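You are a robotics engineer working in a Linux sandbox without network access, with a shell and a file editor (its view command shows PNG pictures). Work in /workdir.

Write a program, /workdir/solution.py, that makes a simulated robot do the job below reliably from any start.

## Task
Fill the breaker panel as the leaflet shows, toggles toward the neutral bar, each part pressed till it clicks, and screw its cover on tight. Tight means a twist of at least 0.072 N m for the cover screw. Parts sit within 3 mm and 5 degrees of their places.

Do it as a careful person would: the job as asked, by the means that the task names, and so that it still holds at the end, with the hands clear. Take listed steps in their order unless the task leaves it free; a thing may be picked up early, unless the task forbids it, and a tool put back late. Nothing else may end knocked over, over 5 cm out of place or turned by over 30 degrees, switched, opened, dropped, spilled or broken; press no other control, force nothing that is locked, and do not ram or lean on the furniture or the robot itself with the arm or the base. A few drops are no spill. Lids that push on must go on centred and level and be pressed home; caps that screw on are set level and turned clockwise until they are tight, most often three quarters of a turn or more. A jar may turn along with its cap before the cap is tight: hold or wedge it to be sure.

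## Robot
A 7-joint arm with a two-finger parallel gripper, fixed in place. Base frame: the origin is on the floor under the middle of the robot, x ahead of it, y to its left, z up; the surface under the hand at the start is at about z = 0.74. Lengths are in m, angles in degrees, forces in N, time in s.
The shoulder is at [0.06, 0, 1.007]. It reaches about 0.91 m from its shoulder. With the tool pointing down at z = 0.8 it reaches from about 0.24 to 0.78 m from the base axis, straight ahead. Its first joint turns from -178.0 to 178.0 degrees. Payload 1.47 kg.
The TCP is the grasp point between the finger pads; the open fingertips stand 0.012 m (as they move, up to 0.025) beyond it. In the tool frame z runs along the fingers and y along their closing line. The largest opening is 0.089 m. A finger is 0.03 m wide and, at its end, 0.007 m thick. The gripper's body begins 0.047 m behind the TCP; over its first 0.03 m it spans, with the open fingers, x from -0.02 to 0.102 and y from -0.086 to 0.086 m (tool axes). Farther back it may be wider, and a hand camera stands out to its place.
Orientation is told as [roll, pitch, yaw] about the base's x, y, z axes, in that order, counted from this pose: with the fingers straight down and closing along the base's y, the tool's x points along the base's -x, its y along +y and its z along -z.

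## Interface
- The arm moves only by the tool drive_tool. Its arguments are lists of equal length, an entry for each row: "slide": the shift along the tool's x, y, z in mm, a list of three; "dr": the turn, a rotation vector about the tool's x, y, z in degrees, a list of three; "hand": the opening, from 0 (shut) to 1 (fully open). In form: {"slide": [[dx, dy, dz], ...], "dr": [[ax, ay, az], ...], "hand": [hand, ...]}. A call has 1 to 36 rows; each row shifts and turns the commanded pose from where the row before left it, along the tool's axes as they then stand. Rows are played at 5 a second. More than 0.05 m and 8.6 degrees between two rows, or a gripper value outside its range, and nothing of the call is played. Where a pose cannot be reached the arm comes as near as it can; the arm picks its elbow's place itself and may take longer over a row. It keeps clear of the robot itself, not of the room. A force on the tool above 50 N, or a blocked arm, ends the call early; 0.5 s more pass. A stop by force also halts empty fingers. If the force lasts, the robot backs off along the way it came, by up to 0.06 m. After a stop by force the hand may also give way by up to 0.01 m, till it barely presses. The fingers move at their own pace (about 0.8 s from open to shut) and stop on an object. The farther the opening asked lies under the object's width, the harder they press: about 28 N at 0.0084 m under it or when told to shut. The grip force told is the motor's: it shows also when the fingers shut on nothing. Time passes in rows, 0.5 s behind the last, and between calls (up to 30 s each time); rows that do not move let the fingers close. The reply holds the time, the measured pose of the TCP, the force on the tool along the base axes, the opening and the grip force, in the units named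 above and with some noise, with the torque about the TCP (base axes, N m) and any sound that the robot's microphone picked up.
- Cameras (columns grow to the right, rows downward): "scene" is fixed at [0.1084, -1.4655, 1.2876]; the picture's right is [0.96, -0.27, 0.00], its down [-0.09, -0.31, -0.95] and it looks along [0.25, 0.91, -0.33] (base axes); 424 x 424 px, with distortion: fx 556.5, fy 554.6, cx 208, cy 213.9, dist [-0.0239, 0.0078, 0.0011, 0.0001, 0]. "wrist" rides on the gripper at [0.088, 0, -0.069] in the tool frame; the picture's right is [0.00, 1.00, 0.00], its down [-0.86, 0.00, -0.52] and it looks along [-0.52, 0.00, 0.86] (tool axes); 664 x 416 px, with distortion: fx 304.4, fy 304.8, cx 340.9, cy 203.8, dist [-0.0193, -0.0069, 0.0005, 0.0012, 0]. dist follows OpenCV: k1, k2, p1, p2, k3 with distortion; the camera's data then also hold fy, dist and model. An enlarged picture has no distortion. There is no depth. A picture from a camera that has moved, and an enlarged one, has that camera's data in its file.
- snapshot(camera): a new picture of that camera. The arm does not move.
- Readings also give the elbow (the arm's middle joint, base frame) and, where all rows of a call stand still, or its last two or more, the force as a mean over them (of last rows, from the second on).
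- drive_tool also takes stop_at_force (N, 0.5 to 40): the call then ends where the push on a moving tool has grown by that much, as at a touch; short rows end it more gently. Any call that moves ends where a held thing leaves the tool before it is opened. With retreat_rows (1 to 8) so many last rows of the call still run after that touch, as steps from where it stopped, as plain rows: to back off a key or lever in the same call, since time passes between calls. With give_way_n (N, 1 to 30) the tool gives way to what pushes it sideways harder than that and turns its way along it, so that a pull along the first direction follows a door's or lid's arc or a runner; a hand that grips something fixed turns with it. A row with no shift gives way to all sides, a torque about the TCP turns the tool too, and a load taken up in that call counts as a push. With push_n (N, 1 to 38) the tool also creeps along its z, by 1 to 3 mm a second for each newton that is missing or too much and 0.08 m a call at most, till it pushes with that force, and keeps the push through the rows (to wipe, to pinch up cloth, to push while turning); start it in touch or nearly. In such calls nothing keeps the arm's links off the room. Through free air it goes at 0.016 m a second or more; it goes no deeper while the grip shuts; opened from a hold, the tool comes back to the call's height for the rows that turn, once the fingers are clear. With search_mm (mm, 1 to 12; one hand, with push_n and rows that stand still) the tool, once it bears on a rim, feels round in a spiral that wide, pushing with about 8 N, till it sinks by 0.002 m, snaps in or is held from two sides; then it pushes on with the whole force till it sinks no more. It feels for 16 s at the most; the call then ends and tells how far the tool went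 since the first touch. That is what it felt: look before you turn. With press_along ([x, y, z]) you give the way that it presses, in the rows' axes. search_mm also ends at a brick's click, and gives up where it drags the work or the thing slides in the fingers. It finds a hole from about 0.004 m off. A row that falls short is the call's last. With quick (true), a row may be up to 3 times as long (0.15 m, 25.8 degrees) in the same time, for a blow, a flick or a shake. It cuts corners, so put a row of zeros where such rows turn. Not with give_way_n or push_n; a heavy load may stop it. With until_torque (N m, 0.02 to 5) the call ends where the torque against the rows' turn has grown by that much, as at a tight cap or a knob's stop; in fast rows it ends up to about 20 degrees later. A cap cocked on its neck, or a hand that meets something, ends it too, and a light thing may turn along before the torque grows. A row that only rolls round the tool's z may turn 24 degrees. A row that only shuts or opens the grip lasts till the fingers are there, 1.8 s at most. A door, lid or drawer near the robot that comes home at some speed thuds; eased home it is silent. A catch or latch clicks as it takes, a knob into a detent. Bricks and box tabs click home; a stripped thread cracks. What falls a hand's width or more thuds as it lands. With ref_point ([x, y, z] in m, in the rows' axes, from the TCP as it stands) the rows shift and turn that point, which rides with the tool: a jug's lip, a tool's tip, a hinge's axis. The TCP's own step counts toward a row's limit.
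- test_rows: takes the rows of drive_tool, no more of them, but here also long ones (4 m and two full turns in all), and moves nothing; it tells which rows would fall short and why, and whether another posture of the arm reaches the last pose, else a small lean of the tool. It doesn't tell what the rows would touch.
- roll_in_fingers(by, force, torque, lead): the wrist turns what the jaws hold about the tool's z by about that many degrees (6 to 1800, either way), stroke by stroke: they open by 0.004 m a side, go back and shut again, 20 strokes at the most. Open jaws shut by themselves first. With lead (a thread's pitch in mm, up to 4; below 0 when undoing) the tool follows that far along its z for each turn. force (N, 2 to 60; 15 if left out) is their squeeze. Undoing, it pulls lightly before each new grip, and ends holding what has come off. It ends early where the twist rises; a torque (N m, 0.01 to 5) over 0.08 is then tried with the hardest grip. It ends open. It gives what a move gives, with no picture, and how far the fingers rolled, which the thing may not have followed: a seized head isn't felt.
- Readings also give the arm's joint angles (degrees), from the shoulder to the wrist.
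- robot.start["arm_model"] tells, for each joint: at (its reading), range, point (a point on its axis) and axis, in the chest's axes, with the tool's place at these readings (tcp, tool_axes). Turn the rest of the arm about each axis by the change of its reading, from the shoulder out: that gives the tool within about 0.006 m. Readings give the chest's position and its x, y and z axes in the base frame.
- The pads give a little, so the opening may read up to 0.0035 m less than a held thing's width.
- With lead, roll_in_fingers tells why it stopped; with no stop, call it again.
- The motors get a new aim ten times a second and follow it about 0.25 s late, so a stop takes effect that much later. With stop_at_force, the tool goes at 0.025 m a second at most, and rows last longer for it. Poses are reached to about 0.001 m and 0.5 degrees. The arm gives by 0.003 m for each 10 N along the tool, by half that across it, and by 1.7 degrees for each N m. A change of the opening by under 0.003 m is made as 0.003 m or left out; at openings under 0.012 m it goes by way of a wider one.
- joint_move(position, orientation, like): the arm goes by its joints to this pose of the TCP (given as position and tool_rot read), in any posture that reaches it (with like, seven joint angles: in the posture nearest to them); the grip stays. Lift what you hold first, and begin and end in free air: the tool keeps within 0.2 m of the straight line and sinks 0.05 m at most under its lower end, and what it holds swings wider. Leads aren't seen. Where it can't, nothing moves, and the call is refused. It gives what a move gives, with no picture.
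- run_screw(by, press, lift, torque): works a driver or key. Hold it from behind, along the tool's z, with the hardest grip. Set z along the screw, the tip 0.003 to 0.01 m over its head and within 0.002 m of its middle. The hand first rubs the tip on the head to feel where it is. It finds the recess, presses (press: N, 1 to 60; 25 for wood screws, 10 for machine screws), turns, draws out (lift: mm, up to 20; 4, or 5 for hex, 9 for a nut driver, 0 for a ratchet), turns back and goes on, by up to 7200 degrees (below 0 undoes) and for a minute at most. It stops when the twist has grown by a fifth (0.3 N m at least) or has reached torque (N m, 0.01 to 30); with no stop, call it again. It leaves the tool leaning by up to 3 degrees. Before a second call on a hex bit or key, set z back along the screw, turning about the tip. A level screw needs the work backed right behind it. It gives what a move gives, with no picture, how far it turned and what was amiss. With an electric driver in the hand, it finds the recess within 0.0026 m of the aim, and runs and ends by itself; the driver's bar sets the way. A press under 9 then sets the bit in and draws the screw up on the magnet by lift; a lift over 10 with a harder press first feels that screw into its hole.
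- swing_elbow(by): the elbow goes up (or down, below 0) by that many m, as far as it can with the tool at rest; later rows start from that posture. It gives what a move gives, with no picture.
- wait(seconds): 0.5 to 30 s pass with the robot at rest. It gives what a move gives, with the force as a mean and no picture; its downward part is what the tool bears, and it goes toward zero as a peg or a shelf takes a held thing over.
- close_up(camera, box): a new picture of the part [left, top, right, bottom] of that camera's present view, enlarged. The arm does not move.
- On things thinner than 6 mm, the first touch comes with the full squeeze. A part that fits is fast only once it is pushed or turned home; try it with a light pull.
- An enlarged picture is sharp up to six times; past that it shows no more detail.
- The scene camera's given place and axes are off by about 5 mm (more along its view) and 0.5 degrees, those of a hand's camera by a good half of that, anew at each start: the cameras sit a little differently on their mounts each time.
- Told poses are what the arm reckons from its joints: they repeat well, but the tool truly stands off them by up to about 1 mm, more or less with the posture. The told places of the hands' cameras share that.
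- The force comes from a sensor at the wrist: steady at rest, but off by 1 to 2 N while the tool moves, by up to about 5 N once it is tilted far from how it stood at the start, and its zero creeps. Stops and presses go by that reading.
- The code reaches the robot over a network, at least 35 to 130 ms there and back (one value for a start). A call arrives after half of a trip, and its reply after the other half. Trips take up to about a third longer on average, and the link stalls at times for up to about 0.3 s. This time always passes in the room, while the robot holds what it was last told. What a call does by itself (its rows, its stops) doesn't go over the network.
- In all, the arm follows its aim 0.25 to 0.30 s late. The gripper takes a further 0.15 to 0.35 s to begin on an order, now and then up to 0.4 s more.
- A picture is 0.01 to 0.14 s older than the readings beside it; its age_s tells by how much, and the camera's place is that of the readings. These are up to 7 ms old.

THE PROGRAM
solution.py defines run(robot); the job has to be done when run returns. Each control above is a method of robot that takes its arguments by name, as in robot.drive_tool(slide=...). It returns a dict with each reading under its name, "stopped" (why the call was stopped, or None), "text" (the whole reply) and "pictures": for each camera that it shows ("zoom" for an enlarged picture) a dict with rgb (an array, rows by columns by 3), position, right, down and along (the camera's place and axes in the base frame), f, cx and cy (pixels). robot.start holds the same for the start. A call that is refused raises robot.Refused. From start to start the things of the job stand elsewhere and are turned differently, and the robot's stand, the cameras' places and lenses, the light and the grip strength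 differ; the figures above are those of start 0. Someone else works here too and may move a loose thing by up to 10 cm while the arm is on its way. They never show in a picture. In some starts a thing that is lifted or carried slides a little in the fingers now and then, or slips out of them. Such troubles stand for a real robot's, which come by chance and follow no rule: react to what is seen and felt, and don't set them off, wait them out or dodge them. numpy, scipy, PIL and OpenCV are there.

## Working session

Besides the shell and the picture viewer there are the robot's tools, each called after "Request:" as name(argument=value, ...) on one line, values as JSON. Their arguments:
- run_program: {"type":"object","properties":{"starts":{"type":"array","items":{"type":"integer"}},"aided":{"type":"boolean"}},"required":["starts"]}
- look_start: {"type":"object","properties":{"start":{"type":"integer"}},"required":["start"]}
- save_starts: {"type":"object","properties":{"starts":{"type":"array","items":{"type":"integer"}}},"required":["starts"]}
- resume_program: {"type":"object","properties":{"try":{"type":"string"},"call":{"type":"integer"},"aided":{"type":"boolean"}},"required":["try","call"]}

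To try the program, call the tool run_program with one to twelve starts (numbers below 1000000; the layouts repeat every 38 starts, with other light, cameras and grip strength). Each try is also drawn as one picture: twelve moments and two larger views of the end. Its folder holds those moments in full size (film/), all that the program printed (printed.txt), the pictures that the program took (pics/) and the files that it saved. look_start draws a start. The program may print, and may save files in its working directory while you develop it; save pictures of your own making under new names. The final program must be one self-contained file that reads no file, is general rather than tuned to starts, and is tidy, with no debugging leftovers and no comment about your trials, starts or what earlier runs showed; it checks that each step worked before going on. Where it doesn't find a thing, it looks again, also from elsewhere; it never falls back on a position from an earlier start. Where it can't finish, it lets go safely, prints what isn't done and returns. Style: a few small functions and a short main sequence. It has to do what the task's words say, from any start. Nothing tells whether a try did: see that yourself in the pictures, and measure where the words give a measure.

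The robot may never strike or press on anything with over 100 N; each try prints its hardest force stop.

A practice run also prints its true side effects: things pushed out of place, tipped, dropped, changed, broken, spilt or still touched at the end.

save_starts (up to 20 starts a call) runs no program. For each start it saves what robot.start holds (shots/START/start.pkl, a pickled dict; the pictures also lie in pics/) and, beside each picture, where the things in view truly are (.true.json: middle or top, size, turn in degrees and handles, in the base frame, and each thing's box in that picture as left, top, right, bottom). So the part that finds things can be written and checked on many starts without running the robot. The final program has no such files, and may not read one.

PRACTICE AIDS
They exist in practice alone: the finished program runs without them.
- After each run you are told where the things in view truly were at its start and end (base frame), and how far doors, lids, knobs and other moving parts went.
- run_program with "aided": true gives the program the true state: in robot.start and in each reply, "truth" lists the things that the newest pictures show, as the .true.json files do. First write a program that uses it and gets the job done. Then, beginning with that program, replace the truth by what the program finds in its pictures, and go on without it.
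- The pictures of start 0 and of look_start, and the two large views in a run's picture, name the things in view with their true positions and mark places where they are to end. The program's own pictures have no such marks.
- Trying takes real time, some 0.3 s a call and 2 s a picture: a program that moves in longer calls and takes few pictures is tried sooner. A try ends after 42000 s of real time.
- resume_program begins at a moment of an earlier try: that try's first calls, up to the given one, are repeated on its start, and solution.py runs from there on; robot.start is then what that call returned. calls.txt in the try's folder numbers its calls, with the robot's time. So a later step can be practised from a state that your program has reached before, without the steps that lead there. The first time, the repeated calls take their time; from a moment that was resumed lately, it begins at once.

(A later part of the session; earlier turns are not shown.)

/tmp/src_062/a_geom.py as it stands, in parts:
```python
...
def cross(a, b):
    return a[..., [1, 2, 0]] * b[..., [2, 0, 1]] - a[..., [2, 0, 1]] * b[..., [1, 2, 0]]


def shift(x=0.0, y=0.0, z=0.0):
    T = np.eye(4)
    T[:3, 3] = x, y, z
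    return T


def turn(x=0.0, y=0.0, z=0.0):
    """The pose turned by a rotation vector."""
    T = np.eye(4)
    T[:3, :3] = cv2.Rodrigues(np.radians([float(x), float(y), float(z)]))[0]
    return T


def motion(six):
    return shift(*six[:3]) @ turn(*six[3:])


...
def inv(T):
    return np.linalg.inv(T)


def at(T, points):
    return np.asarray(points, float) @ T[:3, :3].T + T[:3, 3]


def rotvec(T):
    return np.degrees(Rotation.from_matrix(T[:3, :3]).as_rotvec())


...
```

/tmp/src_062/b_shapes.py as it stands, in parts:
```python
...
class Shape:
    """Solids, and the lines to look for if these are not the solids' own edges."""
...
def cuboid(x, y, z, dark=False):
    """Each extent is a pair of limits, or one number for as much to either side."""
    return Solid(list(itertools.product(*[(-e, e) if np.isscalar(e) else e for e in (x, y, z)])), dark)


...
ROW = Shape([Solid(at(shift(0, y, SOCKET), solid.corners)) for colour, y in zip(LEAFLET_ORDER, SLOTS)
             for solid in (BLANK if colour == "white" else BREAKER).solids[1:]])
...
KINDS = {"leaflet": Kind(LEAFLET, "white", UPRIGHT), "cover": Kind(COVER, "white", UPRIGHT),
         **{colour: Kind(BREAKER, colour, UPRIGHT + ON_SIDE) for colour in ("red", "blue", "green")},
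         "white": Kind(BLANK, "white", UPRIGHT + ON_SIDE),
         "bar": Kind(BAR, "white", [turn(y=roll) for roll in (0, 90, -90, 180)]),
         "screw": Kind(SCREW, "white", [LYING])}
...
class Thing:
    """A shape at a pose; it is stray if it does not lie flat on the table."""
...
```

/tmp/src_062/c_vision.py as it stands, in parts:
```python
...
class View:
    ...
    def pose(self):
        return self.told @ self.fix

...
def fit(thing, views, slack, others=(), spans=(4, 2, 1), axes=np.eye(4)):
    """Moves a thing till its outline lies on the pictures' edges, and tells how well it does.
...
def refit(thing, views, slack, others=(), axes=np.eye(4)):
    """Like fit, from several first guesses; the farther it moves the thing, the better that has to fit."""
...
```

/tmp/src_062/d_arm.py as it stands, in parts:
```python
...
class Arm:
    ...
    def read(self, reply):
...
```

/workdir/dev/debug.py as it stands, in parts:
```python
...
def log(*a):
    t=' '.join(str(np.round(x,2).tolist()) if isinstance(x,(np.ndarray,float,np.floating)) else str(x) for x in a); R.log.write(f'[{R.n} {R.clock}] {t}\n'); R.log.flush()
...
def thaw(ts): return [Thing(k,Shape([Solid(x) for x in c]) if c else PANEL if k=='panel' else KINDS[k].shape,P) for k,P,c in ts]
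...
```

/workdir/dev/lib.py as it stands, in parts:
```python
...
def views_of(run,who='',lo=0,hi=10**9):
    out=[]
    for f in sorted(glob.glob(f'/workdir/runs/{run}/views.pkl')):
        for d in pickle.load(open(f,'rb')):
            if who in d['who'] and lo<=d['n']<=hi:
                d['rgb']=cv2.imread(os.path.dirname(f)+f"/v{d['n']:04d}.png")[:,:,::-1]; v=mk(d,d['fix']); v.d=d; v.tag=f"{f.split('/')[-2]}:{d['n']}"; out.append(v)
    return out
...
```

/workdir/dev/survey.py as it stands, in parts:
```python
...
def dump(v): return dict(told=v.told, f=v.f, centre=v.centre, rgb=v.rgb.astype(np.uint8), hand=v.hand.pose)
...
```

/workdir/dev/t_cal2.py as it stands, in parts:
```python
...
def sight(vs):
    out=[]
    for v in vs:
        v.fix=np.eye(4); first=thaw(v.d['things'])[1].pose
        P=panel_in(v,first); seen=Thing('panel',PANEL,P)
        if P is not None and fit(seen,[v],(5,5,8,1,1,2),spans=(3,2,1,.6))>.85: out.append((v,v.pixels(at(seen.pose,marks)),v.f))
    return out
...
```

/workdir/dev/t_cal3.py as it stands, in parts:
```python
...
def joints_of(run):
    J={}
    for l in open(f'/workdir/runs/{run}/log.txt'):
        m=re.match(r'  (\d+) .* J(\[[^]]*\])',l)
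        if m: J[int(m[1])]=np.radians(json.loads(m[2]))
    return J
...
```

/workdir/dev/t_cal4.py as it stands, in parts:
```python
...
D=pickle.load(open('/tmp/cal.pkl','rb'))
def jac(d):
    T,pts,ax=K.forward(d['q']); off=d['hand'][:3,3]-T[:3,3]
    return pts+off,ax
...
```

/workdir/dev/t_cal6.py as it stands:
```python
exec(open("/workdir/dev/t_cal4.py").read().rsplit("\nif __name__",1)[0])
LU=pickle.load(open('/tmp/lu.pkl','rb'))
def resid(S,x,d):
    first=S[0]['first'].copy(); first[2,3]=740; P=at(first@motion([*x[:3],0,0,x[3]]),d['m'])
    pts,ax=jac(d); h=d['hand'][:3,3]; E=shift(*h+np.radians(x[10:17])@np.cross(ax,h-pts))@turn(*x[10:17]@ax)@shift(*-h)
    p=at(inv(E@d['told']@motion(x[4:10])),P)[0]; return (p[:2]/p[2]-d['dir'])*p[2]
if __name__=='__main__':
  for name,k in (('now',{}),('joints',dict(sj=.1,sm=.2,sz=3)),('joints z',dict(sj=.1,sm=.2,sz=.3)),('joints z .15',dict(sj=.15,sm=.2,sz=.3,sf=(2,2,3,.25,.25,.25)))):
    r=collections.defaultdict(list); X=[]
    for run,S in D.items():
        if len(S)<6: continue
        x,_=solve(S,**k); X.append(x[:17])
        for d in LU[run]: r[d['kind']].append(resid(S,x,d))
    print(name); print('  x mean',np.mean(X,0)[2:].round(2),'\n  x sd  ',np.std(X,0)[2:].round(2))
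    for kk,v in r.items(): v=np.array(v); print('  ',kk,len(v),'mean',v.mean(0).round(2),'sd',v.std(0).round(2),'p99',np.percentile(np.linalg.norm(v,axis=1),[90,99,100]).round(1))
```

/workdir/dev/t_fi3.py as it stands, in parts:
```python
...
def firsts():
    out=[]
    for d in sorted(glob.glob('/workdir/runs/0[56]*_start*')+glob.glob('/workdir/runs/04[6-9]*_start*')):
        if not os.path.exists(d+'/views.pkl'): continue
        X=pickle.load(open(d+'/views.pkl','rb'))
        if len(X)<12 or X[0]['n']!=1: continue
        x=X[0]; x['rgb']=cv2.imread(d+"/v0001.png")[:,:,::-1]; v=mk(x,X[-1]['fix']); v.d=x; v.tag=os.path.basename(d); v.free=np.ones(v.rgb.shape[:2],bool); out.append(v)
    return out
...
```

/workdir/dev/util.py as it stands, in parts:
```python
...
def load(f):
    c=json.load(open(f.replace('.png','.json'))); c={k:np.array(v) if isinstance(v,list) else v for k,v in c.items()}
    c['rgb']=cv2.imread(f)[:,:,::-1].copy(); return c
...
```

View /tmp/a.png

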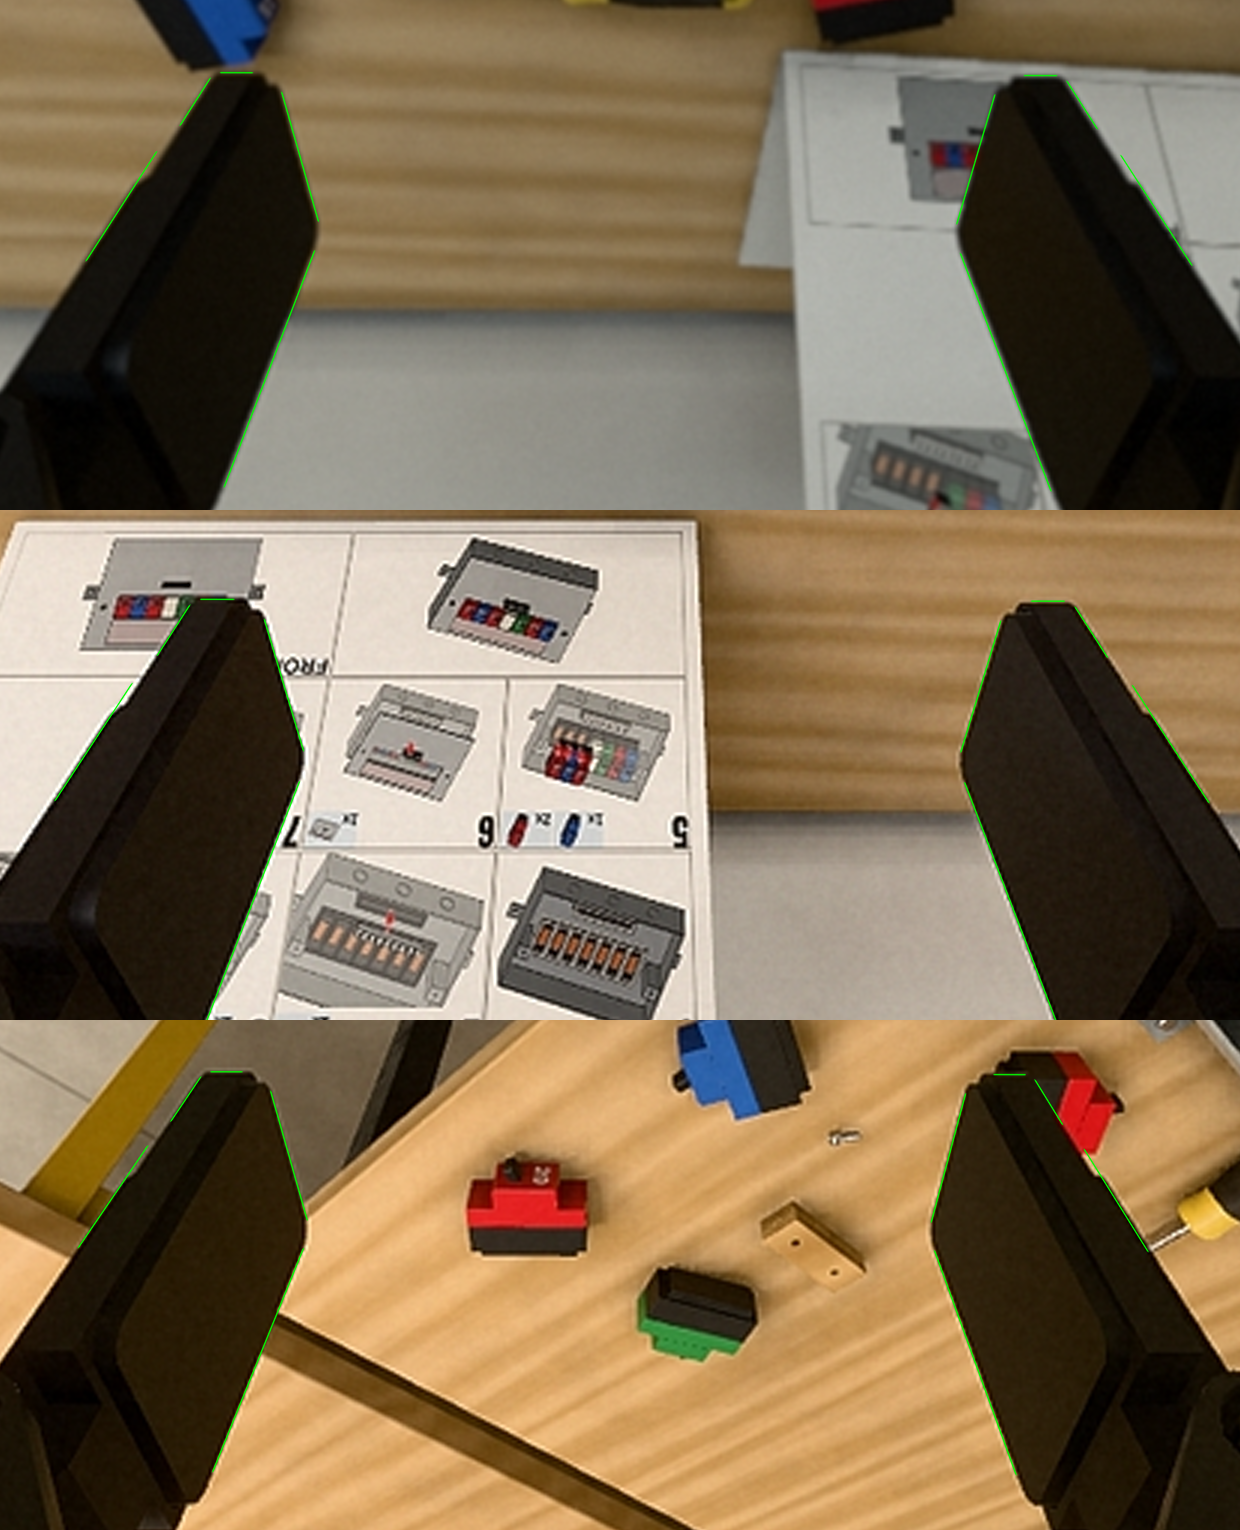

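```bash
cd /workdir; cat > dev/t_fi4.py <<'E'
exec(open("/workdir/dev/t_fi3.py").read().rsplit("\nif __name__",1)[0])
L=[[[x,s*y,z] for x,y,z in line] for s in (1,-1) for line in (((-12,44.5,11.1),(12,44.5,11.1)),((-14.4,44.5,8),(-14.4,44.5,-22)),((15,47.5,11.2),(15,51.5,11.2)),((15,52.3,10),(15,52.3,-2)),((15,53.1,-7),(15,53.1,-21)))]
PADS=Shape([cuboid(1,1,1)],L); FM=np.array([[0,44.5,5],[0,-44.5,5]])
out={}
for v in firsts():
    t=Thing('pads',PADS,v.hand.pose); t0=time.time(); q=refit(t,[v],(3,3,3,0,0,.3),axes=v.hand.pose)
    d=(inv(v.hand.pose)@t.pose)[:3,3]
    cl=[];prev=False; CL=[]
    for x in pickle.load(open(f'/workdir/runs/{v.tag}/views.pkl','rb')):
        if x['who'].startswith('take'): prev=True
        for kind,P,Q,qq in x['fits']:
            if x['who'].startswith('check_load') and kind in('red','blue','green') and prev and qq>.8:
                prev=False; m=[0,0,50]; cl.append(at(inv(x['hand']),at(Q,m))-at(inv(x['hand']),at(P,m)))
                CL.append(dict(cam=at(inv(x['told']@x['fix']),at(Q,m)),mount=inv(x['hand'])@x['told'],nominal=at(inv(x['hand']),at(P,m))))
    c=np.median(cl,0) if len(cl)>3 else np.full(3,np.nan)
    p=at(inv(v.pose),at(t.pose,FM))
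    out[v.tag]=dict(q=q,d=d,c=c,dir=p[:,:2]/p[:,2:],mount=inv(v.hand.pose)@v.told,CL=CL)
    if q<.85 or np.abs(d).max()>1.2: print(v.tag,round(q,2),d.round(1),c.round(1),round(time.time()-t0,1))
pickle.dump(out,open('/tmp/fi.pkl','wb'))
A=np.array([np.r_[o['d'],o['c']] for o in out.values() if np.isfinite(o['c'][0])]); print(len(A),A.mean(0).round(2),A.std(0).round(2),(A[:,:3]-A[:,3:]).std(0).round(2))
E
time python3 dev/t_fi4.py
cat > dev/t_cal9.py <<'E'
exec(open("/workdir/dev/t_cal6.py").read().rsplit("\nif __name__",1)[0])
FI=pickle.load(open('/tmp/fi.pkl','rb')); FM=np.array([[0,44.5,5],[0,-44.5,5]])
def solve2(S,F,sj=0,sm=1,sz=1.67,sfi=0,sf=(2,2,4,.3,.3,.3)):
    first=S[0]['first'].copy(); first[2,3]=740; A=[jac(d) for d in S]
    sig=np.r_[99,99,sz,99,sf,[sj+1e-9]*7]
    def mis(y,only=False):
        x=y*sig; P=at(first@motion([*x[:3],0,0,x[3]]),marks); parts=[]; fix=motion(x[4:10])
        for d,(pts,ax) in zip(S,A):
            h=d['hand'][:3,3]; E=shift(*h+np.radians(x[10:17])@np.cross(ax,h-pts))@turn(*x[10:17]@ax)@shift(*-h)
            p=at(inv(E@d['told']@fix),P); parts.append((p[:,:2]/p[:,2:]*d['f']+d['c']-d['px'])*p[:,2].mean()/d['f'])
        if only: return x,np.sqrt(np.mean(np.square(parts)))
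        p=at(inv(F['mount']@fix),FM); e=(p[:,:2]/p[:,2:]-F['dir'])*p[:,2:]
        return np.r_[np.ravel(parts)/sm,y,e.ravel()/sfi if sfi else []]
    return mis(least_squares(mis,np.zeros(17)).x,True)
for name,k in (('now',dict(sm=.6,sz=1)),('fingers',dict(sm=.6,sz=1,sfi=.15)),('fingers z',dict(sm=.6,sz=.5,sfi=.1,sf=(2,2,3.5,.17,.17,.17))),('fingers joints',dict(sj=.1,sm=.25,sz=.3,sfi=.15,sf=(2,2,3.5,.17,.17,.17))),('fingers joints .2',dict(sj=.2,sm=.25,sz=.3,sfi=.15,sf=(2,2,3.5,.17,.17,.17)))):
    r=collections.defaultdict(list); X=[]; C=[]
    for run,S in D.items():
        if len(S)<6 or run not in FI: continue
        x,rms=solve2(S,FI[run],**k); X.append(np.r_[x,rms]); rr=[]
        for d in LU[run]: r[d['kind']].append(resid(S,x,d)); rr.append(r[d['kind']][-1])
        cl=[at(c['mount']@motion(x[4:10]),c['cam'])-c['nominal'] for c in FI[run]['CL']]
        if len(cl)>3: C.append(np.median(cl,0))
        if run in('062_start236','061_start208','062_start231'): print('     ',run,round(rms,2),'z',x[2].round(1),x[4:].round(2),'load',C[-1].round(1),'lu',np.sqrt(np.mean(np.square(rr),0)).round(2))
    print(name,'load mean',np.mean(C,0).round(2),'sd',np.std(C,0).round(2),'max',np.abs(C).max(0).round(1)); print('  x mean',np.mean(X,0)[2:].round(2),'\n  x sd  ',np.std(X,0)[2:].round(2))
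    for kk,v in r.items(): v=np.array(v); print('  ',kk,len(v),'mean',v.mean(0).round(2),'sd',v.std(0).round(2),'p99',np.percentile(np.linalg.norm(v,axis=1),[90,99,100]).round(1))
E
time python3 dev/t_cal9.py
```

```text
052_start123 0.96 [0.3 0.3 1.2] [-0.4  0.   0.6] 0.5
061_start210 1.0 [-0.3 -0.2 -1.4] [ 0.9  0.3 -1.3] 0.5
062_start236 1.0 [ 0.1  2.5 -2.2] [ 2.2  2.6 -3. ] 0.5
83 [ 0.04  0.11 -0.15  0.14  0.07 -0.06] [0.36 0.43 0.51 0.4  0.35 0.66] [0.53 0.38 0.53]
      061_start208 0.47 z -1.4 [ 0.69  1.    2.21 -0.39 -0.06  0.21  0.    0.    0.    0.    0.    0.    0.  ] load [-1.2 -0.   3.2] lu [0.83 0.27]
      062_start231 0.34 z -0.1 [-1.31  0.46  5.79 -0.02 -0.15  0.09  0.    0.    0.    0.    0.    0.    0.  ] load [ 0.5  0.4 -0.6] lu [0.95 0.7 ]
      062_start236 0.9 z 2.0 [-0.03 -2.77 -7.23 -0.32 -0.01  0.22  0.    0.    0.    0.    0.    0.    0.  ] load [ 2.6 -0.2 -2.1] lu [0.82 0.58]
now load mean [ 0.15  0.04 -0.05] sd [0.43 0.21 0.62] max [2.6 0.6 3.2]
  x mean [-0.33  0.29  0.06 -0.03  0.4  -0.09  0.01  0.01  0.    0.    0.    0.    0.    0.    0.    0.2 ] 
  x sd   [0.47 0.53 1.51 1.78 3.17 0.16 0.18 0.18 0.   0.   0.   0.   0.   0.   0.   0.1 ]
   panel 1496 mean [-0.05 -0.01] sd [0.3  0.31] p99 [0.6 1.3 2. ]
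   row 106 mean [0.06 0.15] sd [0.29 0.28] p99 [0.6 1.1 1.5]
   rowH 282 mean [-0.08 -0.01] sd [0.51 0.53] p99 [1.1 2.1 2.5]
      061_start208 0.51 z -1.0 [ 1.21  2.01  1.86 -0.22 -0.13  0.14  0.    0.    0.    0.    0.    0.    0.  ] load [-1.7  0.3  2.6] lu [0.82 0.35]
      062_start231 0.39 z -0.4 [-1.81 -0.86  5.97 -0.26 -0.08  0.17  0.    0.    0.    0.    0.    0.    0.  ] load [ 1.2  0.  -0.1] lu [0.92 0.65]
      062_start236 0.93 z 1.4 [ 0.17 -3.14 -6.46 -0.33 -0.03  0.1   0.    0.    0.    0.    0.    0.    0.  ] load [ 2.6  0.  -1.3] lu [0.78 0.84]
fingers load mean [ 0.15 -0.02  0.04] sd [0.52 0.32 0.52] max [2.6 0.6 2.6]
  x mean [-0.39  0.29 -0.   -0.07  0.48 -0.09  0.02  0.01  0.    0.    0.    0.    0.    0.    0.    0.24] 
  x sd   [0.41 0.53 1.61 1.91 3.18 0.16 0.19 0.17 0.   0.   0.   0.   0.   0.   0.   0.1 ]
   panel 1496 mean [-0.03  0.01] sd [0.31 0.29] p99 [0.6 1.1 2.2]
   row 106 mean [0.08 0.16] sd [0.33 0.27] p99 [0.7 0.9 1.5]
   rowH 282 mean [-0.03  0.09] sd [0.51 0.53] p99 [1.1 2.4 2.4]
      061_start208 0.52 z -0.8 [ 1.24  2.06  1.83 -0.21 -0.13  0.13  0.    0.    0.    0.    0.    0.    0.  ] load [-1.7  0.4  2.5] lu [0.83 0.33]
      062_start231 0.4 z -0.4 [-1.89 -0.94  5.91 -0.28 -0.06  0.17  0.    0.    0.    0.    0.    0.    0.  ] load [ 1.3 -0.  -0.1] lu [0.92 0.68]
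      062_start236 0.97 z 1.2 [ 0.08 -2.91 -6.2  -0.26 -0.    0.03  0.    0.    0.    0.    0.    0.    0.  ] load [ 2.3  0.  -1.1] lu [0.79 0.97]
fingers z load mean [ 0.13 -0.02  0.06] sd [0.51 0.35 0.52] max [2.3 0.7 2.5]
  x mean [-0.36  0.3  -0.02 -0.04  0.5  -0.08  0.03  0.    0.    0.    0.    0.    0.    0.    0.    0.25] 
  x sd   [0.36 0.53 1.64 1.91 3.18 0.15 0.18 0.16 0.   0.   0.   0.   0.   0.   0.   0.11]
   panel 1496 mean [-0.03  0.03] sd [0.32 0.28] p99 [0.6 1.1 2.2]
   row 106 mean [0.09 0.19] sd [0.35 0.27] p99 [0.7 0.9 1.5]
   rowH 282 mean [-0.02  0.07] sd [0.52 0.53] p99 [1.1 2.6 2.6]
      061_start208 0.16 z -0.2 [ 0.64  1.98  1.64 -0.26  0.02 -0.05 -0.02 -0.1  -0.25 -0.    0.19  0.07 -0.05] load [-1.6  0.2  2.4] lu [0.36 0.24]
      062_start231 0.14 z -0.3 [-1.63 -0.9   6.04 -0.27 -0.08  0.26  0.02 -0.05 -0.04  0.03 -0.15 -0.01  0.04] load [ 1.2  0.2 -0. ] lu [0.91 0.54]
      062_start236 0.12 z -0.0 [-0.04 -2.27 -5.93 -0.02 -0.03 -0.24 -0.02  0.12 -0.1  -0.03  0.44 -0.12 -0.08] load [ 2.   0.1 -0.8] lu [0.14 1.11]
fingers joints load mean [ 0.19  0.01 -0.02] sd [0.45 0.24 0.51] max [2.  0.5 2.4]
  x mean [-0.25  0.29  0.02 -0.11  0.4  -0.11  0.02 -0.    0.   -0.01 -0.    0.    0.01  0.01  0.    0.14] 
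  x sd   [0.22 0.54 1.57 1.9  3.22 0.14 0.17 0.14 0.02 0.06 0.07 0.06 0.07 0.05 0.04 0.03]
   panel 1496 mean [-0.03  0.05] sd [0.26 0.27] p99 [0.6 1.  2.2]
   row 106 mean [0.05 0.19] sd [0.3  0.21] p99 [0.6 0.9 1.5]
   rowH 282 mean [-0.12  0.08] sd [0.4  0.59] p99 [1.  2.7 2.8]
      061_start208 0.15 z -0.2 [ 0.65  1.96  1.61 -0.27  0.02 -0.02 -0.07 -0.16 -0.3   0.06  0.2   0.05 -0.1 ] load [-1.6  0.2  2.3] lu [0.29 0.28]
      062_start231 0.14 z -0.2 [-1.7  -0.91  6.05 -0.27 -0.05  0.23  0.07 -0.06 -0.05  0.03 -0.15 -0.01  0.09] load [1.2 0.2 0. ] lu [0.91 0.54]
      062_start236 0.11 z -0.1 [ 0.06 -2.26 -5.94 -0.02 -0.06 -0.19 -0.06  0.14 -0.13 -0.04  0.45 -0.12 -0.18] load [ 2.   0.1 -0.8] lu [0.12 1.14]
fingers joints .2 load mean [ 0.2   0.01 -0.02] sd [0.45 0.24 0.51] max [2.  0.5 2.3]
  x mean [-0.24  0.29  0.01 -0.11  0.39 -0.11  0.02 -0.    0.   -0.02 -0.    0.01  0.01  0.01  0.    0.14] 
  x sd   [0.22 0.55 1.58 1.9  3.22 0.14 0.17 0.12 0.07 0.08 0.09 0.08 0.07 0.06 0.08 0.03]
   panel 1496 mean [-0.03  0.06] sd [0.27 0.28] p99 [0.6 1.  2.2]
   row 106 mean [0.04 0.19] sd [0.31 0.22] p99 [0.6 1.  1.5]
   rowH 282 mean [-0.11  0.09] sd [0.42 0.64] p99 [1.1 2.8 2.9]
real	1m4.210s
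user	1m3.920s
sys	0m0.436s

real	0m32.028s
user	0m32.158s
sys	0m0.056s
```

```bash
cd /workdir; L=runs/062_start231/log.txt; awk '/STEP fit_cover/{p=1} p' $L | grep -E "^\[" | grep -v -E "glide|fallen|survey|screws_on" | cut -c1-140 | head -90
```

```text
[417 798.1] STEP fit_cover
[419 801.3] locate cover [83.3, 613.8, 750.5] up [0.0, 0.0, 1.0] 
[419 801.3] next_move cover [83.0, 614.0, 750.0] w 12 play 12.0 flaw 0.0 slant 0.0 cpu 0.02
[422 804.6] fit take cover q 0.98 [1.0, -0.2, 0.0, 0.0, 0.0, -0.3]
[428 823.3] fit check_load cover q 0.96 [-2.4, 1.0, -0.4, -0.0, 0.1, 0.0]
[428 823.3] fit line_up panel q 0.65 [-0.6, -1.1, 0.0, 0.0, 0.0, -0.1]
[430 826.9] fit check_load cover q 0.98 [0.0, 0.0, -0.0, 0.0, 0.0, 0.0]
[430 826.9] fit line_up panel q 0.68 [0.0, -1.3, 0.0, 0.0, 0.0, -0.1]
[434 837.3] STEP set_screw 109.0
[451 858.0] screw_near [-103.31, -251.01, 5.0] 0.17 0.9100000262260437
[451 858.0] locate screw [472.5, 208.6, 743.7] up [-1.0, 0.0, 0.2] 
[451 858.0] next_move screw [472.0, 209.0, 744.0] w 9 play 12.0 flaw 0.0 slant 0.0 cpu 0.03
[454 863.8] fit take screw q 0.96 [0.7, 0.1, 0.0, -0.0, 0.0, 0.5]
[461 883.9] fit check_load screw q 0.99 [0.0, -0.1, -2.3, 0.0, 1.0, -0.0]
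[461 883.9] fit line_up panel q 0.81 [0.5, 0.4, 0.0, 0.0, 0.0, 0.0]
[463 886.3] fit check_load screw q 0.97 [0.0, -0.2, -0.0, -0.0, -0.2, -0.0]
[463 886.3] fit line_up panel q 0.87 [-0.1, 0.4, 0.0, 0.0, 0.0, 0.0]
[497 931.1] fit has_screw screw q 0.91 [1.3, 0.9, 1.5, 0.0, 0.0, -0.0]
[497 931.1] STEP set_screw -109.0
[514 952.0] screw_near [-83.42, -311.36, 5.0] 0.17 0.8500000238418579
[514 952.0] locate screw [528.9, 179.4, 743.7] up [-1.0, 0.0, 0.2] 
[514 952.0] next_move screw [529.0, 179.0, 744.0] w 9 play 12.0 flaw 0.0 slant 0.0 cpu 0.01
[517 957.6] fit take screw q 0.96 [0.7, -0.5, 0.0, -0.0, 0.0, -6.0]
[523 969.1] fit check_load screw q 1.0 [-0.0, 0.5, -0.5, 0.0, 10.1, 0.0]
[523 969.1] fit line_up panel q 0.72 [1.8, -0.4, 0.0, 0.0, 0.0, -0.0]
[525 970.7] fit check_load screw q 1.0 [-0.0, 0.1, -1.1, -0.0, 2.6, -0.0]
[525 970.7] fit line_up panel q 0.79 [1.8, 0.0, 0.0, 0.0, 0.0, 0.0]
[620 1093.0] screw_near [-82.69, -312.11, 5.0] 0.17 0.8100000023841858
[620 1093.0] locate screw [530.0, 179.4, 743.7] up [-1.0, 0.0, 0.2] 
[620 1093.0] next_move screw [530.0, 179.0, 744.0] w 9 play 12.0 flaw 0.0 slant 0.0 cpu 0.01
[623 1101.4] fit take screw q 0.95 [0.9, -0.7, 0.0, 0.0, 0.0, -6.5]
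[629 1112.9] fit check_load screw q 1.0 [-0.0, 0.4, -1.3, -0.0, 1.0, -0.0]
[629 1112.9] fit line_up panel q 0.65 [0.5, -1.2, 0.0, 0.0, 0.0, -0.0]
[631 1114.8] fit check_load screw q 1.0 [-0.0, 0.3, -0.1, 0.0, -0.3, 0.0]
[631 1114.8] fit line_up panel q 0.54 [0.0, -1.8, 0.0, 0.0, 0.0, -0.0]
[726 1242.1] screw_near [-78.48, -352.41, 5.0] 0.17 0.8700000047683716
[726 1242.1] locate screw [561.0, 153.2, 743.7] up [-1.0, 0.0, 0.2] 
[726 1242.1] next_move screw [561.0, 153.0, 744.0] w 9 play 12.0 flaw 0.0 slant 0.0 cpu 0.01
[729 1250.3] fit take screw q 0.95 [0.3, -0.3, 0.0, -0.0, -0.0, -4.1]
[735 1262.0] fit check_load screw q 1.0 [0.0, 0.3, -1.5, -0.0, 1.5, 0.0]
[735 1262.0] fit line_up panel q 0.7 [0.1, -1.5, 0.0, 0.0, 0.0, 0.0]
[737 1263.8] fit check_load screw q 1.0 [0.0, 0.2, -0.1, 0.0, 0.1, 0.0]
[737 1263.8] fit line_up panel q 0.53 [0.5, -1.5, 0.0, 0.0, 0.0, 0.0]
[832 1392.2] screw_near [-77.66, -352.52, 5.0] 0.17 0.8299999833106995
[832 1392.2] locate screw [561.5, 153.5, 743.7] up [-1.0, 0.0, 0.2] 
[832 1392.2] next_move screw [562.0, 154.0, 744.0] w 9 play 12.0 flaw 0.0 slant 0.0 cpu 0.01
[835 1400.5] fit take screw q 0.97 [0.7, -0.6, 0.0, 0.0, 0.0, -2.7]
[841 1412.1] fit check_load screw q 0.98 [-0.0, 0.1, -1.8, 0.0, 1.4, 0.0]
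[841 1412.1] fit line_up panel q 0.68 [0.3, -1.5, 0.0, 0.0, 0.0, 0.0]
[843 1413.9] fit check_load screw q 0.99 [0.0, 0.2, -0.0, -0.0, -0.2, -0.0]
[843 1413.9] fit line_up panel q 0.66 [0.5, -1.5, 0.0, 0.0, 0.0, 0.0]
[938 1542.7] screw_near None
[945 1554.8] screw_near None
[953 1567.9] screw_near None
[961 1580.6] screw_near None
[967 1591.0] screw_near [-75.87, -353.46, 5.0] 0.17 0.8299999833106995
[973 1601.6] screw_near None
[979 1612.1] screw_near None
[987 1624.8] screw_near None
[993 1636.1] screw_near [-77.96, -353.2, 5.0] 0.17 0.8500000238418579
[993 1636.1] locate screw [561.9, 152.9, 743.7] up [-1.0, 0.0, 0.2] 
[993 1636.1] next_move screw [562.0, 153.0, 744.0] w 9 play 12.0 flaw 0.0 slant 0.0 cpu 0.01
[996 1644.2] fit take screw q 0.96 [0.7, -0.3, 0.0, 0.0, 0.0, -4.7]
[1002 1656.0] fit check_load screw q 1.0 [0.0, 0.3, -2.1, 0.0, 1.1, -0.0]
[1002 1656.0] fit line_up panel q 0.69 [1.2, -0.2, 0.0, 0.0, 0.0, -0.0]
[1004 1657.8] fit check_load screw q 0.99 [-0.0, 0.3, -0.1, 0.0, -0.1, 0.0]
[1004 1657.8] fit line_up panel q 0.83 [1.9, 0.0, 0.0, 0.0, 0.0, 0.0]
[1017 1675.4] fit has_screw screw q 0.99 [1.5, 1.2, 2.1, 0.0, 0.0, -0.0]
[1017 1675.4] STEP tighten 109.0
[1021 1681.1] fit has_screw screw q 0.95 [1.4, 0.8, 1.5, 0.0, 0.0, -0.0]
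[1233 2156.4] head_height 4.3
[1234 2158.6] STEP tighten -109.0
[1238 2164.2] fit has_screw screw q 0.94 [1.3, 1.0, 1.1, 0.0, 0.0, -0.0]
[1421 2534.1] fit has_screw screw q 0.89 [1.1, 0.6, -2.9, 0.0, 0.0, -0.0]
[1498 2713.5] head_height 3.9
[1500 2717.0] END clicks 8
```

```bash
cd /workdir; cat > dev/t_cal10.py <<'E'
exec(open("/workdir/dev/t_cal9.py").read().split("\nfor name,k in")[0])
run='062_start236'; vs=views_of(run,'panel_views<find_panel')[6:]; J=joints_of(run); print([v.d['n'] for v in vs], six if 0 else np.r_[vs[0].d['fix'][:3,3],rotvec(vs[0].d['fix'])].round(2))
S=[dict(told=v.told,f=f,c=v.centre,px=px,q=J[max(n for n in J if n<v.d['n'])],hand=v.d['hand'],first=thaw(v.d['things'])[1].pose,n=v.d['n']) for v,px,f in sight(vs)]
print([d['n'] for d in S]); print(np.degrees([d['q'] for d in S]).round())
f=views_of(run,'',40,41+5)[0].d['fix']; print(np.r_[f[:3,3],rotvec(f)].round(2))
for name,k in (('now',dict(sm=.6,sz=1)),('fingers',dict(sm=.6,sz=1,sfi=.15)),('fingers z',dict(sm=.6,sz=.5,sfi=.2,sf=(2,2,3.5,.17,.17,.17))),('fingers joints',dict(sj=.1,sm=.25,sz=.3,sfi=.15,sf=(2,2,3.5,.17,.17,.17)))):
    x,rms=solve2(S,FI[run],**k); cl=[at(c['mount']@motion(x[4:10]),c['cam'])-c['nominal'] for c in FI[run]['CL']]
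    print(name,round(rms,2),x[2:].round(2),np.median(cl,0).round(1))
E
python3 dev/t_cal10.py; cat dev/t_hs.py; cat dev/t_lu.py
```

```text
[22, 24, 26, 28, 30, 32] [ 0.01 -2.78 -7.21 -0.32 -0.02  0.22]
[22, 24, 26, 28, 30, 32]
[[  3.   4.  -1. 122. -12.  54. -82.]
 [  9. -17.   2. 149.  -6.  30.  16.]
 [-21. -13.   0. 145.  12.  31. -31.]
 [  9. -26. -22. 165.  67.  13. -98.]
 [ 22.   9.   0. 106. -28.  79. 121.]
 [ -8.   6.  -2. 120.  12.  57.  74.]]
[ 3.59 -1.33 -7.93 -0.05 -0.43  0.11]
now 0.87 [ 2.35 -0.11 -0.18 -2.77 -7.44 -0.35  0.03  0.25  0.    0.    0.    0.    0.    0.    0.  ] [ 2.7 -0.3 -2.3]
fingers 0.92 [ 1.68 -0.01  0.1  -3.25 -6.53 -0.37  0.    0.12  0.    0.    0.    0.    0.    0.    0.  ] [ 2.6  0.  -1.4]
fingers z 0.92 [ 1.54 -0.02  0.08 -3.23 -6.57 -0.36  0.    0.13  0.    0.    0.    0.    0.    0.    0.  ] [ 2.6 -0.  -1.4]
fingers joints 0.08 [ 0.07  0.07 -0.17 -2.37 -5.99 -0.05  0.01 -0.21  0.    0.12 -0.07 -0.01  0.42 -0.14 -0.05] [ 2.   0.  -0.8]
exec(open('/workdir/dev/lib.py').read())
for run in sys.argv[1:]:
    V=views_of(run,'has_screw')
    for a,b in zip(V[::2],V[1::2]):
        if not b.d['fits']: continue
        f=b.d['fits'][0]; T=thaw(b.d['things']); fixed=[t for t in T if t.kind not in('screw','clutter')]; out=[]
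        if f[3]>.93: continue
        for slack in ((1,1,2.5,0,0,0),(1.5,1.5,2.5,0,0,0),(2.1,2.1,2.5,0,0,0)):
            t=Thing('screw',SCREW,f[1].copy()); t0=time.process_time(); q=refit(t,[a,b],slack,fixed); out.append((round(float(q),2),at(inv(T[1].pose),t.pose[:3,3]).round(1).tolist(),round(time.process_time()-t0,1)))
        print(b.tag,round(f[3],2),out)
exec(open('/workdir/dev/lib.py').read())
import multiprocessing as mp
def job(run):
    out=[]; base=None
    D=pickle.load(open(f'runs/{run}/views.pkl','rb'))
    for d in D:
        for f in d['fits']:
            if f[0]=='panel' and 'line_up' in d['who']: base=f[2] if f[3]>.5 else base
    for v in views_of(run,'line_up'):
        F=[f for f in v.d['fits'] if f[0]=='row']
        if not F: continue
        f=F[0]; T=thaw(v.d['things']); h=v.d['fits'][0]; held=Thing(h[0],KINDS[h[0]].shape,h[2])
        others=[t for t in T if t.kind=='cover' and t.pose[2,3]>780]+[held]
        t=Thing('panel',ROW,base.copy()); t0=time.process_time(); best=None
        for x,y in itertools.product((0,-1.5,1.5),repeat=2):
            t=Thing('panel',ROW,base@shift(x,y)); fit(t,[v],(.5,.5,0,0,0,.1),others,(1.5,.8)); q=fit(t,[v],(.5,.5,0,0,0,.1),others,(1.5,.8)); s=edge_quality([v],t,others,.5)-.006*gap(t.pose,base)[0]
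            if best is None or s>best[0]: best=(s,q,t.pose)
        t=Thing('panel',ROW,base.copy()); q2=fit(t,[v],(.5,.5,0,0,0,.1),others,(1.5,.8))
        o=lambda P:(inv(base)@P)[:2,3].round(1).tolist()
        out.append((v.tag,h[0],round(f[3],2),o(f[2]),round(float(best[1]),2),o(best[2]),round(float(q2),2),o(t.pose)))
    return out
with mp.Pool(2) as p: R=sum(p.map(job,[r[5:] for a in sys.argv[1:] for r in sorted(glob.glob(f'runs/{a}*'))]),[])
pickle.dump(R,open('/tmp/lu.pkl','wb'))
for k in('cover','screw'):
    A=[r for r in R if r[1]==k]; print(k,len(A),'q old',np.percentile([r[2] for r in A],[0,5,25,50]),'refit',np.percentile([r[6] for r in A],[0,5,25,50]),'diff',np.percentile([np.hypot(*np.subtract(r[5],r[7])) for r in A],[50,75,90,100]).round(1))
for r in R:
    if np.hypot(*np.subtract(r[5],r[7]))>.5 or r[6]<.72: print(*r)
```

```bash
cd /workdir; cat > dev/t_lu2.py <<'E'
exec(open('/workdir/dev/lib.py').read())
import multiprocessing as mp,re
def job(run):
    out=[]; P={}
    lines=open(f'runs/{run}/log.txt').read().split('\n')
    for v in views_of(run,'line_up'):
        F=[f for f in v.d['fits'] if f[0]=='row']
        if not F: continue
        f=F[0]; T=thaw(v.d['things']); h=v.d['fits'][0]; held=Thing(h[0],KINDS[h[0]].shape,h[2]); base=f[1]
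        others=[t for t in T if t.kind=='cover' and t.pose[2,3]>780]+[held]
        o=lambda P:(inv(base)@P)[:2,3].round(1).tolist()
        res=[]
        for name in('now','wide','refit'):
            t=Thing('panel',ROW,base.copy()); t0=time.process_time()
            q=fit(t,[v],(.5,.5,0,0,0,.1),others,(1.5,.8)) if name=='now' else fit(t,[v],(1.5,1.5,0,0,0,.1),others,(3,1.5,.8)) if name=='wide' else refit(t,[v],(2.1,2.1,0,0,0,.1),others,axes=base)
            res+=[round(float(q),2),o(t.pose)]
        # tries till the screw sank
        k=next(i for i,l in enumerate(lines) if l.startswith(f"[{v.d['n']} ") and 'line_up' in l); n=0
        for l in lines[k+1:]:
            if l.startswith('['): break
            n+="'stop_at_force': 2.5" in l
        out.append((v.tag,h[0],n,*res,round(time.process_time()-t0,1)))
    return out
with mp.Pool(2) as p: R=sum(p.map(job,[r[5:] for a in sys.argv[1:] for r in sorted(glob.glob(f'runs/{a}*'))]),[])
pickle.dump(R,open('/tmp/lu2.pkl','wb'))
for k in('cover','screw'):
    A=[r for r in R if r[1]==k]; print(k,len(A),[np.percentile([r[i] for r in A],[0,5,25,50]).round(2).tolist() for i in(3,5,7)],'cpu',np.mean([r[-1] for r in A]))
print(collections.Counter(r[2] for r in R if r[1]=='screw'))
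for r in R:
    if max(np.hypot(*np.subtract(r[4],r[8])),np.hypot(*np.subtract(r[6],r[8])))>.7 or r[2]>4: print(*r)
E
time python3 dev/t_lu2.py 062 059 054
```

```text
cover 70 [[0.59, 0.63, 0.74, 0.8], [0.6, 0.63, 0.74, 0.81], [0.63, 0.67, 0.76, 0.82]] cpu 1.9514285714285713
screw 136 [[0.53, 0.6, 0.86, 0.9], [0.46, 0.77, 0.88, 0.92], [0.78, 0.87, 0.9, 0.93]] cpu 1.611029411764706
Counter({0: 68, 1: 30, 19: 13, 2: 11, 4: 4, 7: 2, 9: 2, 3: 2, 13: 1, 12: 1, 11: 1, 6: 1})
062_start194:577 screw 7 0.96 [0.4, 0.9] 0.96 [0.4, 0.9] 0.96 [0.4, 0.9] 1.5
062_start228:470 screw 0 0.88 [-0.3, -0.9] 0.88 [-0.3, -0.9] 0.89 [0.5, -0.9] 1.8
062_start228:472 screw 2 0.86 [-0.3, -1.0] 0.88 [-0.4, -1.0] 0.88 [0.4, -1.1] 1.6
062_start231:428 cover 0 0.65 [-1.2, -0.3] 0.65 [-1.2, -0.4] 0.85 [3.3, -0.4] 1.8
062_start231:430 cover 0 0.68 [-0.9, -1.0] 0.68 [-0.9, -1.0] 0.88 [3.4, -1.0] 1.8
062_start231:461 screw 0 0.81 [0.6, -0.1] 0.83 [0.7, -0.1] 0.92 [2.3, -0.0] 1.7
062_start231:463 screw 9 0.87 [0.3, 0.4] 0.86 [0.3, 0.4] 0.92 [2.1, 0.4] 1.6
062_start231:523 screw 0 0.72 [1.0, -1.6] 0.85 [2.0, 2.2] 0.93 [2.8, -1.6] 1.7
062_start231:525 screw 19 0.79 [1.3, -1.3] 0.9 [2.5, -1.3] 0.9 [2.5, -1.3] 1.8
062_start231:629 screw 0 0.65 [-0.5, -1.2] 0.58 [1.3, 4.1] 0.94 [3.1, -1.3] 1.7
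062_start231:631 screw 19 0.54 [-1.3, -1.3] 0.88 [2.9, -1.3] 0.89 [2.9, -1.2] 1.6
062_start231:735 screw 0 0.7 [-1.0, -1.1] 0.95 [2.8, -1.8] 0.92 [2.8, -1.9] 1.6
062_start231:737 screw 19 0.53 [-0.7, -1.4] 0.91 [2.9, -1.4] 0.91 [2.9, -1.4] 1.8
062_start231:841 screw 0 0.68 [-0.9, -1.3] 0.46 [-2.1, 3.2] 0.93 [3.2, -2.1] 1.6
062_start231:843 screw 19 0.66 [-0.7, -1.4] 0.93 [3.0, -1.4] 0.94 [2.9, -1.4] 1.6
062_start231:1002 screw 0 0.69 [0.7, -1.0] 0.7 [1.2, 3.6] 0.94 [2.4, -1.1] 1.5
062_start231:1004 screw 2 0.83 [1.4, -1.3] 0.94 [2.7, -1.3] 0.95 [2.7, -1.3] 1.8
062_start234:388 screw 13 0.96 [0.3, 0.3] 0.96 [0.3, 0.3] 0.96 [0.3, 0.3] 2.0
062_start236:975 cover 0 0.63 [0.1, 0.4] 0.62 [0.1, 0.4] 0.74 [3.7, 0.4] 2.1
062_start236:977 cover 0 0.64 [0.3, 0.4] 0.63 [0.3, 0.5] 0.8 [3.9, 0.5] 2.1
062_start236:981 cover 0 0.64 [-0.1, 0.9] 0.63 [-0.2, 0.9] 0.78 [3.5, 1.0] 1.9
062_start236:1031 cover 0 0.59 [-0.1, 0.2] 0.6 [-0.1, 0.2] 0.73 [3.7, 0.1] 1.8
062_start236:1135 screw 0 0.67 [0.7, -1.0] 0.95 [2.5, 2.7] 0.89 [2.2, 2.7] 2.0
062_start236:1137 screw 9 0.67 [0.9, -0.3] 0.95 [2.3, 2.8] 0.95 [2.3, 2.8] 1.9
062_start236:1212 screw 0 0.68 [0.6, -1.2] 0.81 [1.5, -1.2] 0.99 [1.8, 3.1] 1.7
062_start236:1214 screw 19 0.72 [0.8, 0.1] 0.96 [1.1, 2.8] 0.96 [1.1, 2.8] 1.6
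062_start236:1320 screw 0 0.85 [1.2, -0.4] 0.89 [1.3, -0.4] 0.96 [1.3, 3.2] 1.8
062_start236:1322 screw 19 0.78 [1.0, -0.5] 0.88 [1.2, 3.3] 0.92 [1.3, 3.3] 1.7
062_start236:1428 screw 0 0.93 [1.0, -0.4] 0.86 [1.1, -0.4] 0.95 [1.1, 3.4] 1.7
062_start236:1430 screw 19 0.76 [1.0, -0.5] 0.92 [1.1, 3.2] 0.92 [1.1, 3.2] 1.7
062_start236:1591 screw 0 0.78 [1.0, -1.1] 0.83 [1.1, -1.2] 0.99 [1.4, 3.1] 1.9
062_start236:1593 screw 19 0.69 [1.0, 0.5] 0.93 [1.2, 3.2] 0.93 [1.2, 3.2] 1.3
062_start236:1771 screw 0 0.77 [0.4, -0.5] 0.9 [1.3, 0.3] 0.92 [1.5, 3.0] 1.4
062_start236:1773 screw 19 0.69 [1.0, -1.4] 0.7 [1.2, 0.6] 0.95 [1.2, 3.5] 1.3
062_start236:2089 screw 0 0.9 [1.4, -0.2] 0.96 [1.5, 2.9] 0.96 [1.5, 2.9] 1.4
062_start236:2091 screw 19 0.76 [1.1, -0.6] 0.98 [1.4, 3.1] 0.98 [1.4, 3.1] 1.4
062_start236:2242 screw 0 0.66 [0.4, 0.5] 0.81 [1.5, 0.4] 0.9 [1.6, 1.5] 1.4
062_start236:2244 screw 19 0.67 [0.0, -0.5] 0.83 [0.5, 0.4] 0.93 [1.1, 3.2] 1.2
062_start236:2388 screw 0 0.88 [1.1, -0.5] 0.87 [1.3, 0.2] 0.95 [1.4, 3.0] 1.5
062_start236:2390 screw 19 0.79 [0.9, -0.1] 0.79 [0.9, -0.1] 0.97 [1.0, 3.7] 1.6
062_start236:2830 screw 0 0.87 [1.1, -0.4] 0.88 [1.1, -0.4] 0.97 [1.4, 3.3] 1.7
062_start236:2832 screw 19 0.76 [0.9, -0.2] 0.92 [1.0, 3.6] 0.92 [1.0, 3.6] 1.9
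059_start159:512 screw 0 0.92 [-0.6, 0.1] 0.79 [-0.7, 2.8] 0.92 [-0.7, 0.1] 1.4
059_start194:612 screw 0 0.96 [0.1, -1.4] 0.82 [0.1, -3.5] 0.94 [0.0, -1.4] 1.6
059_start194:614 screw 4 0.92 [0.4, -0.3] 0.92 [0.5, -0.3] 0.95 [0.4, 1.7] 1.6
059_start194:675 screw 0 0.61 [1.1, -0.5] 0.91 [1.1, 3.2] 0.89 [1.1, 3.2] 1.8
059_start194:677 screw 12 0.59 [-0.0, -0.6] 0.98 [-1.3, 3.0] 0.98 [-1.4, 3.0] 1.5
059_start194:838 screw 0 0.59 [-1.1, -0.4] 0.86 [-1.1, 3.5] 0.86 [-1.1, 3.5] 1.6
059_start194:840 screw 3 0.58 [-0.1, 0.5] 0.93 [-0.1, 4.3] 0.93 [-0.1, 4.3] 1.4
059_start194:1024 screw 0 0.56 [0.1, -0.0] 0.69 [0.2, 4.6] 0.78 [0.1, 4.5] 1.5
059_start194:1026 screw 11 0.56 [-0.1, 0.2] 0.99 [-0.1, 4.1] 0.99 [-0.1, 4.1] 1.4
059_start198:550 screw 0 0.91 [-0.4, 1.5] 0.66 [-0.4, 4.1] 0.88 [-0.4, 1.5] 1.7
059_start202:692 screw 7 0.87 [0.1, -0.2] 0.87 [0.1, -0.2] 0.89 [0.1, -0.2] 1.5
054_start103:451 screw 6 1.0 [-0.3, -0.6] 1.0 [-0.3, -0.6] 1.0 [-0.3, -0.6] 1.6
054_start157:406 screw 1 0.89 [0.1, -0.5] 0.89 [0.1, -0.4] 0.87 [-1.2, -0.5] 1.9
054_start157:442 screw 0 0.94 [0.6, -1.0] 0.63 [0.6, 3.8] 0.94 [0.6, -1.1] 1.6
054_start98:531 screw 0 0.9 [0.9, 0.4] 0.83 [0.9, 2.1] 0.89 [0.9, 0.4] 1.2
real	3m38.980s
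user	6m51.261s
sys	0m16.801s
```

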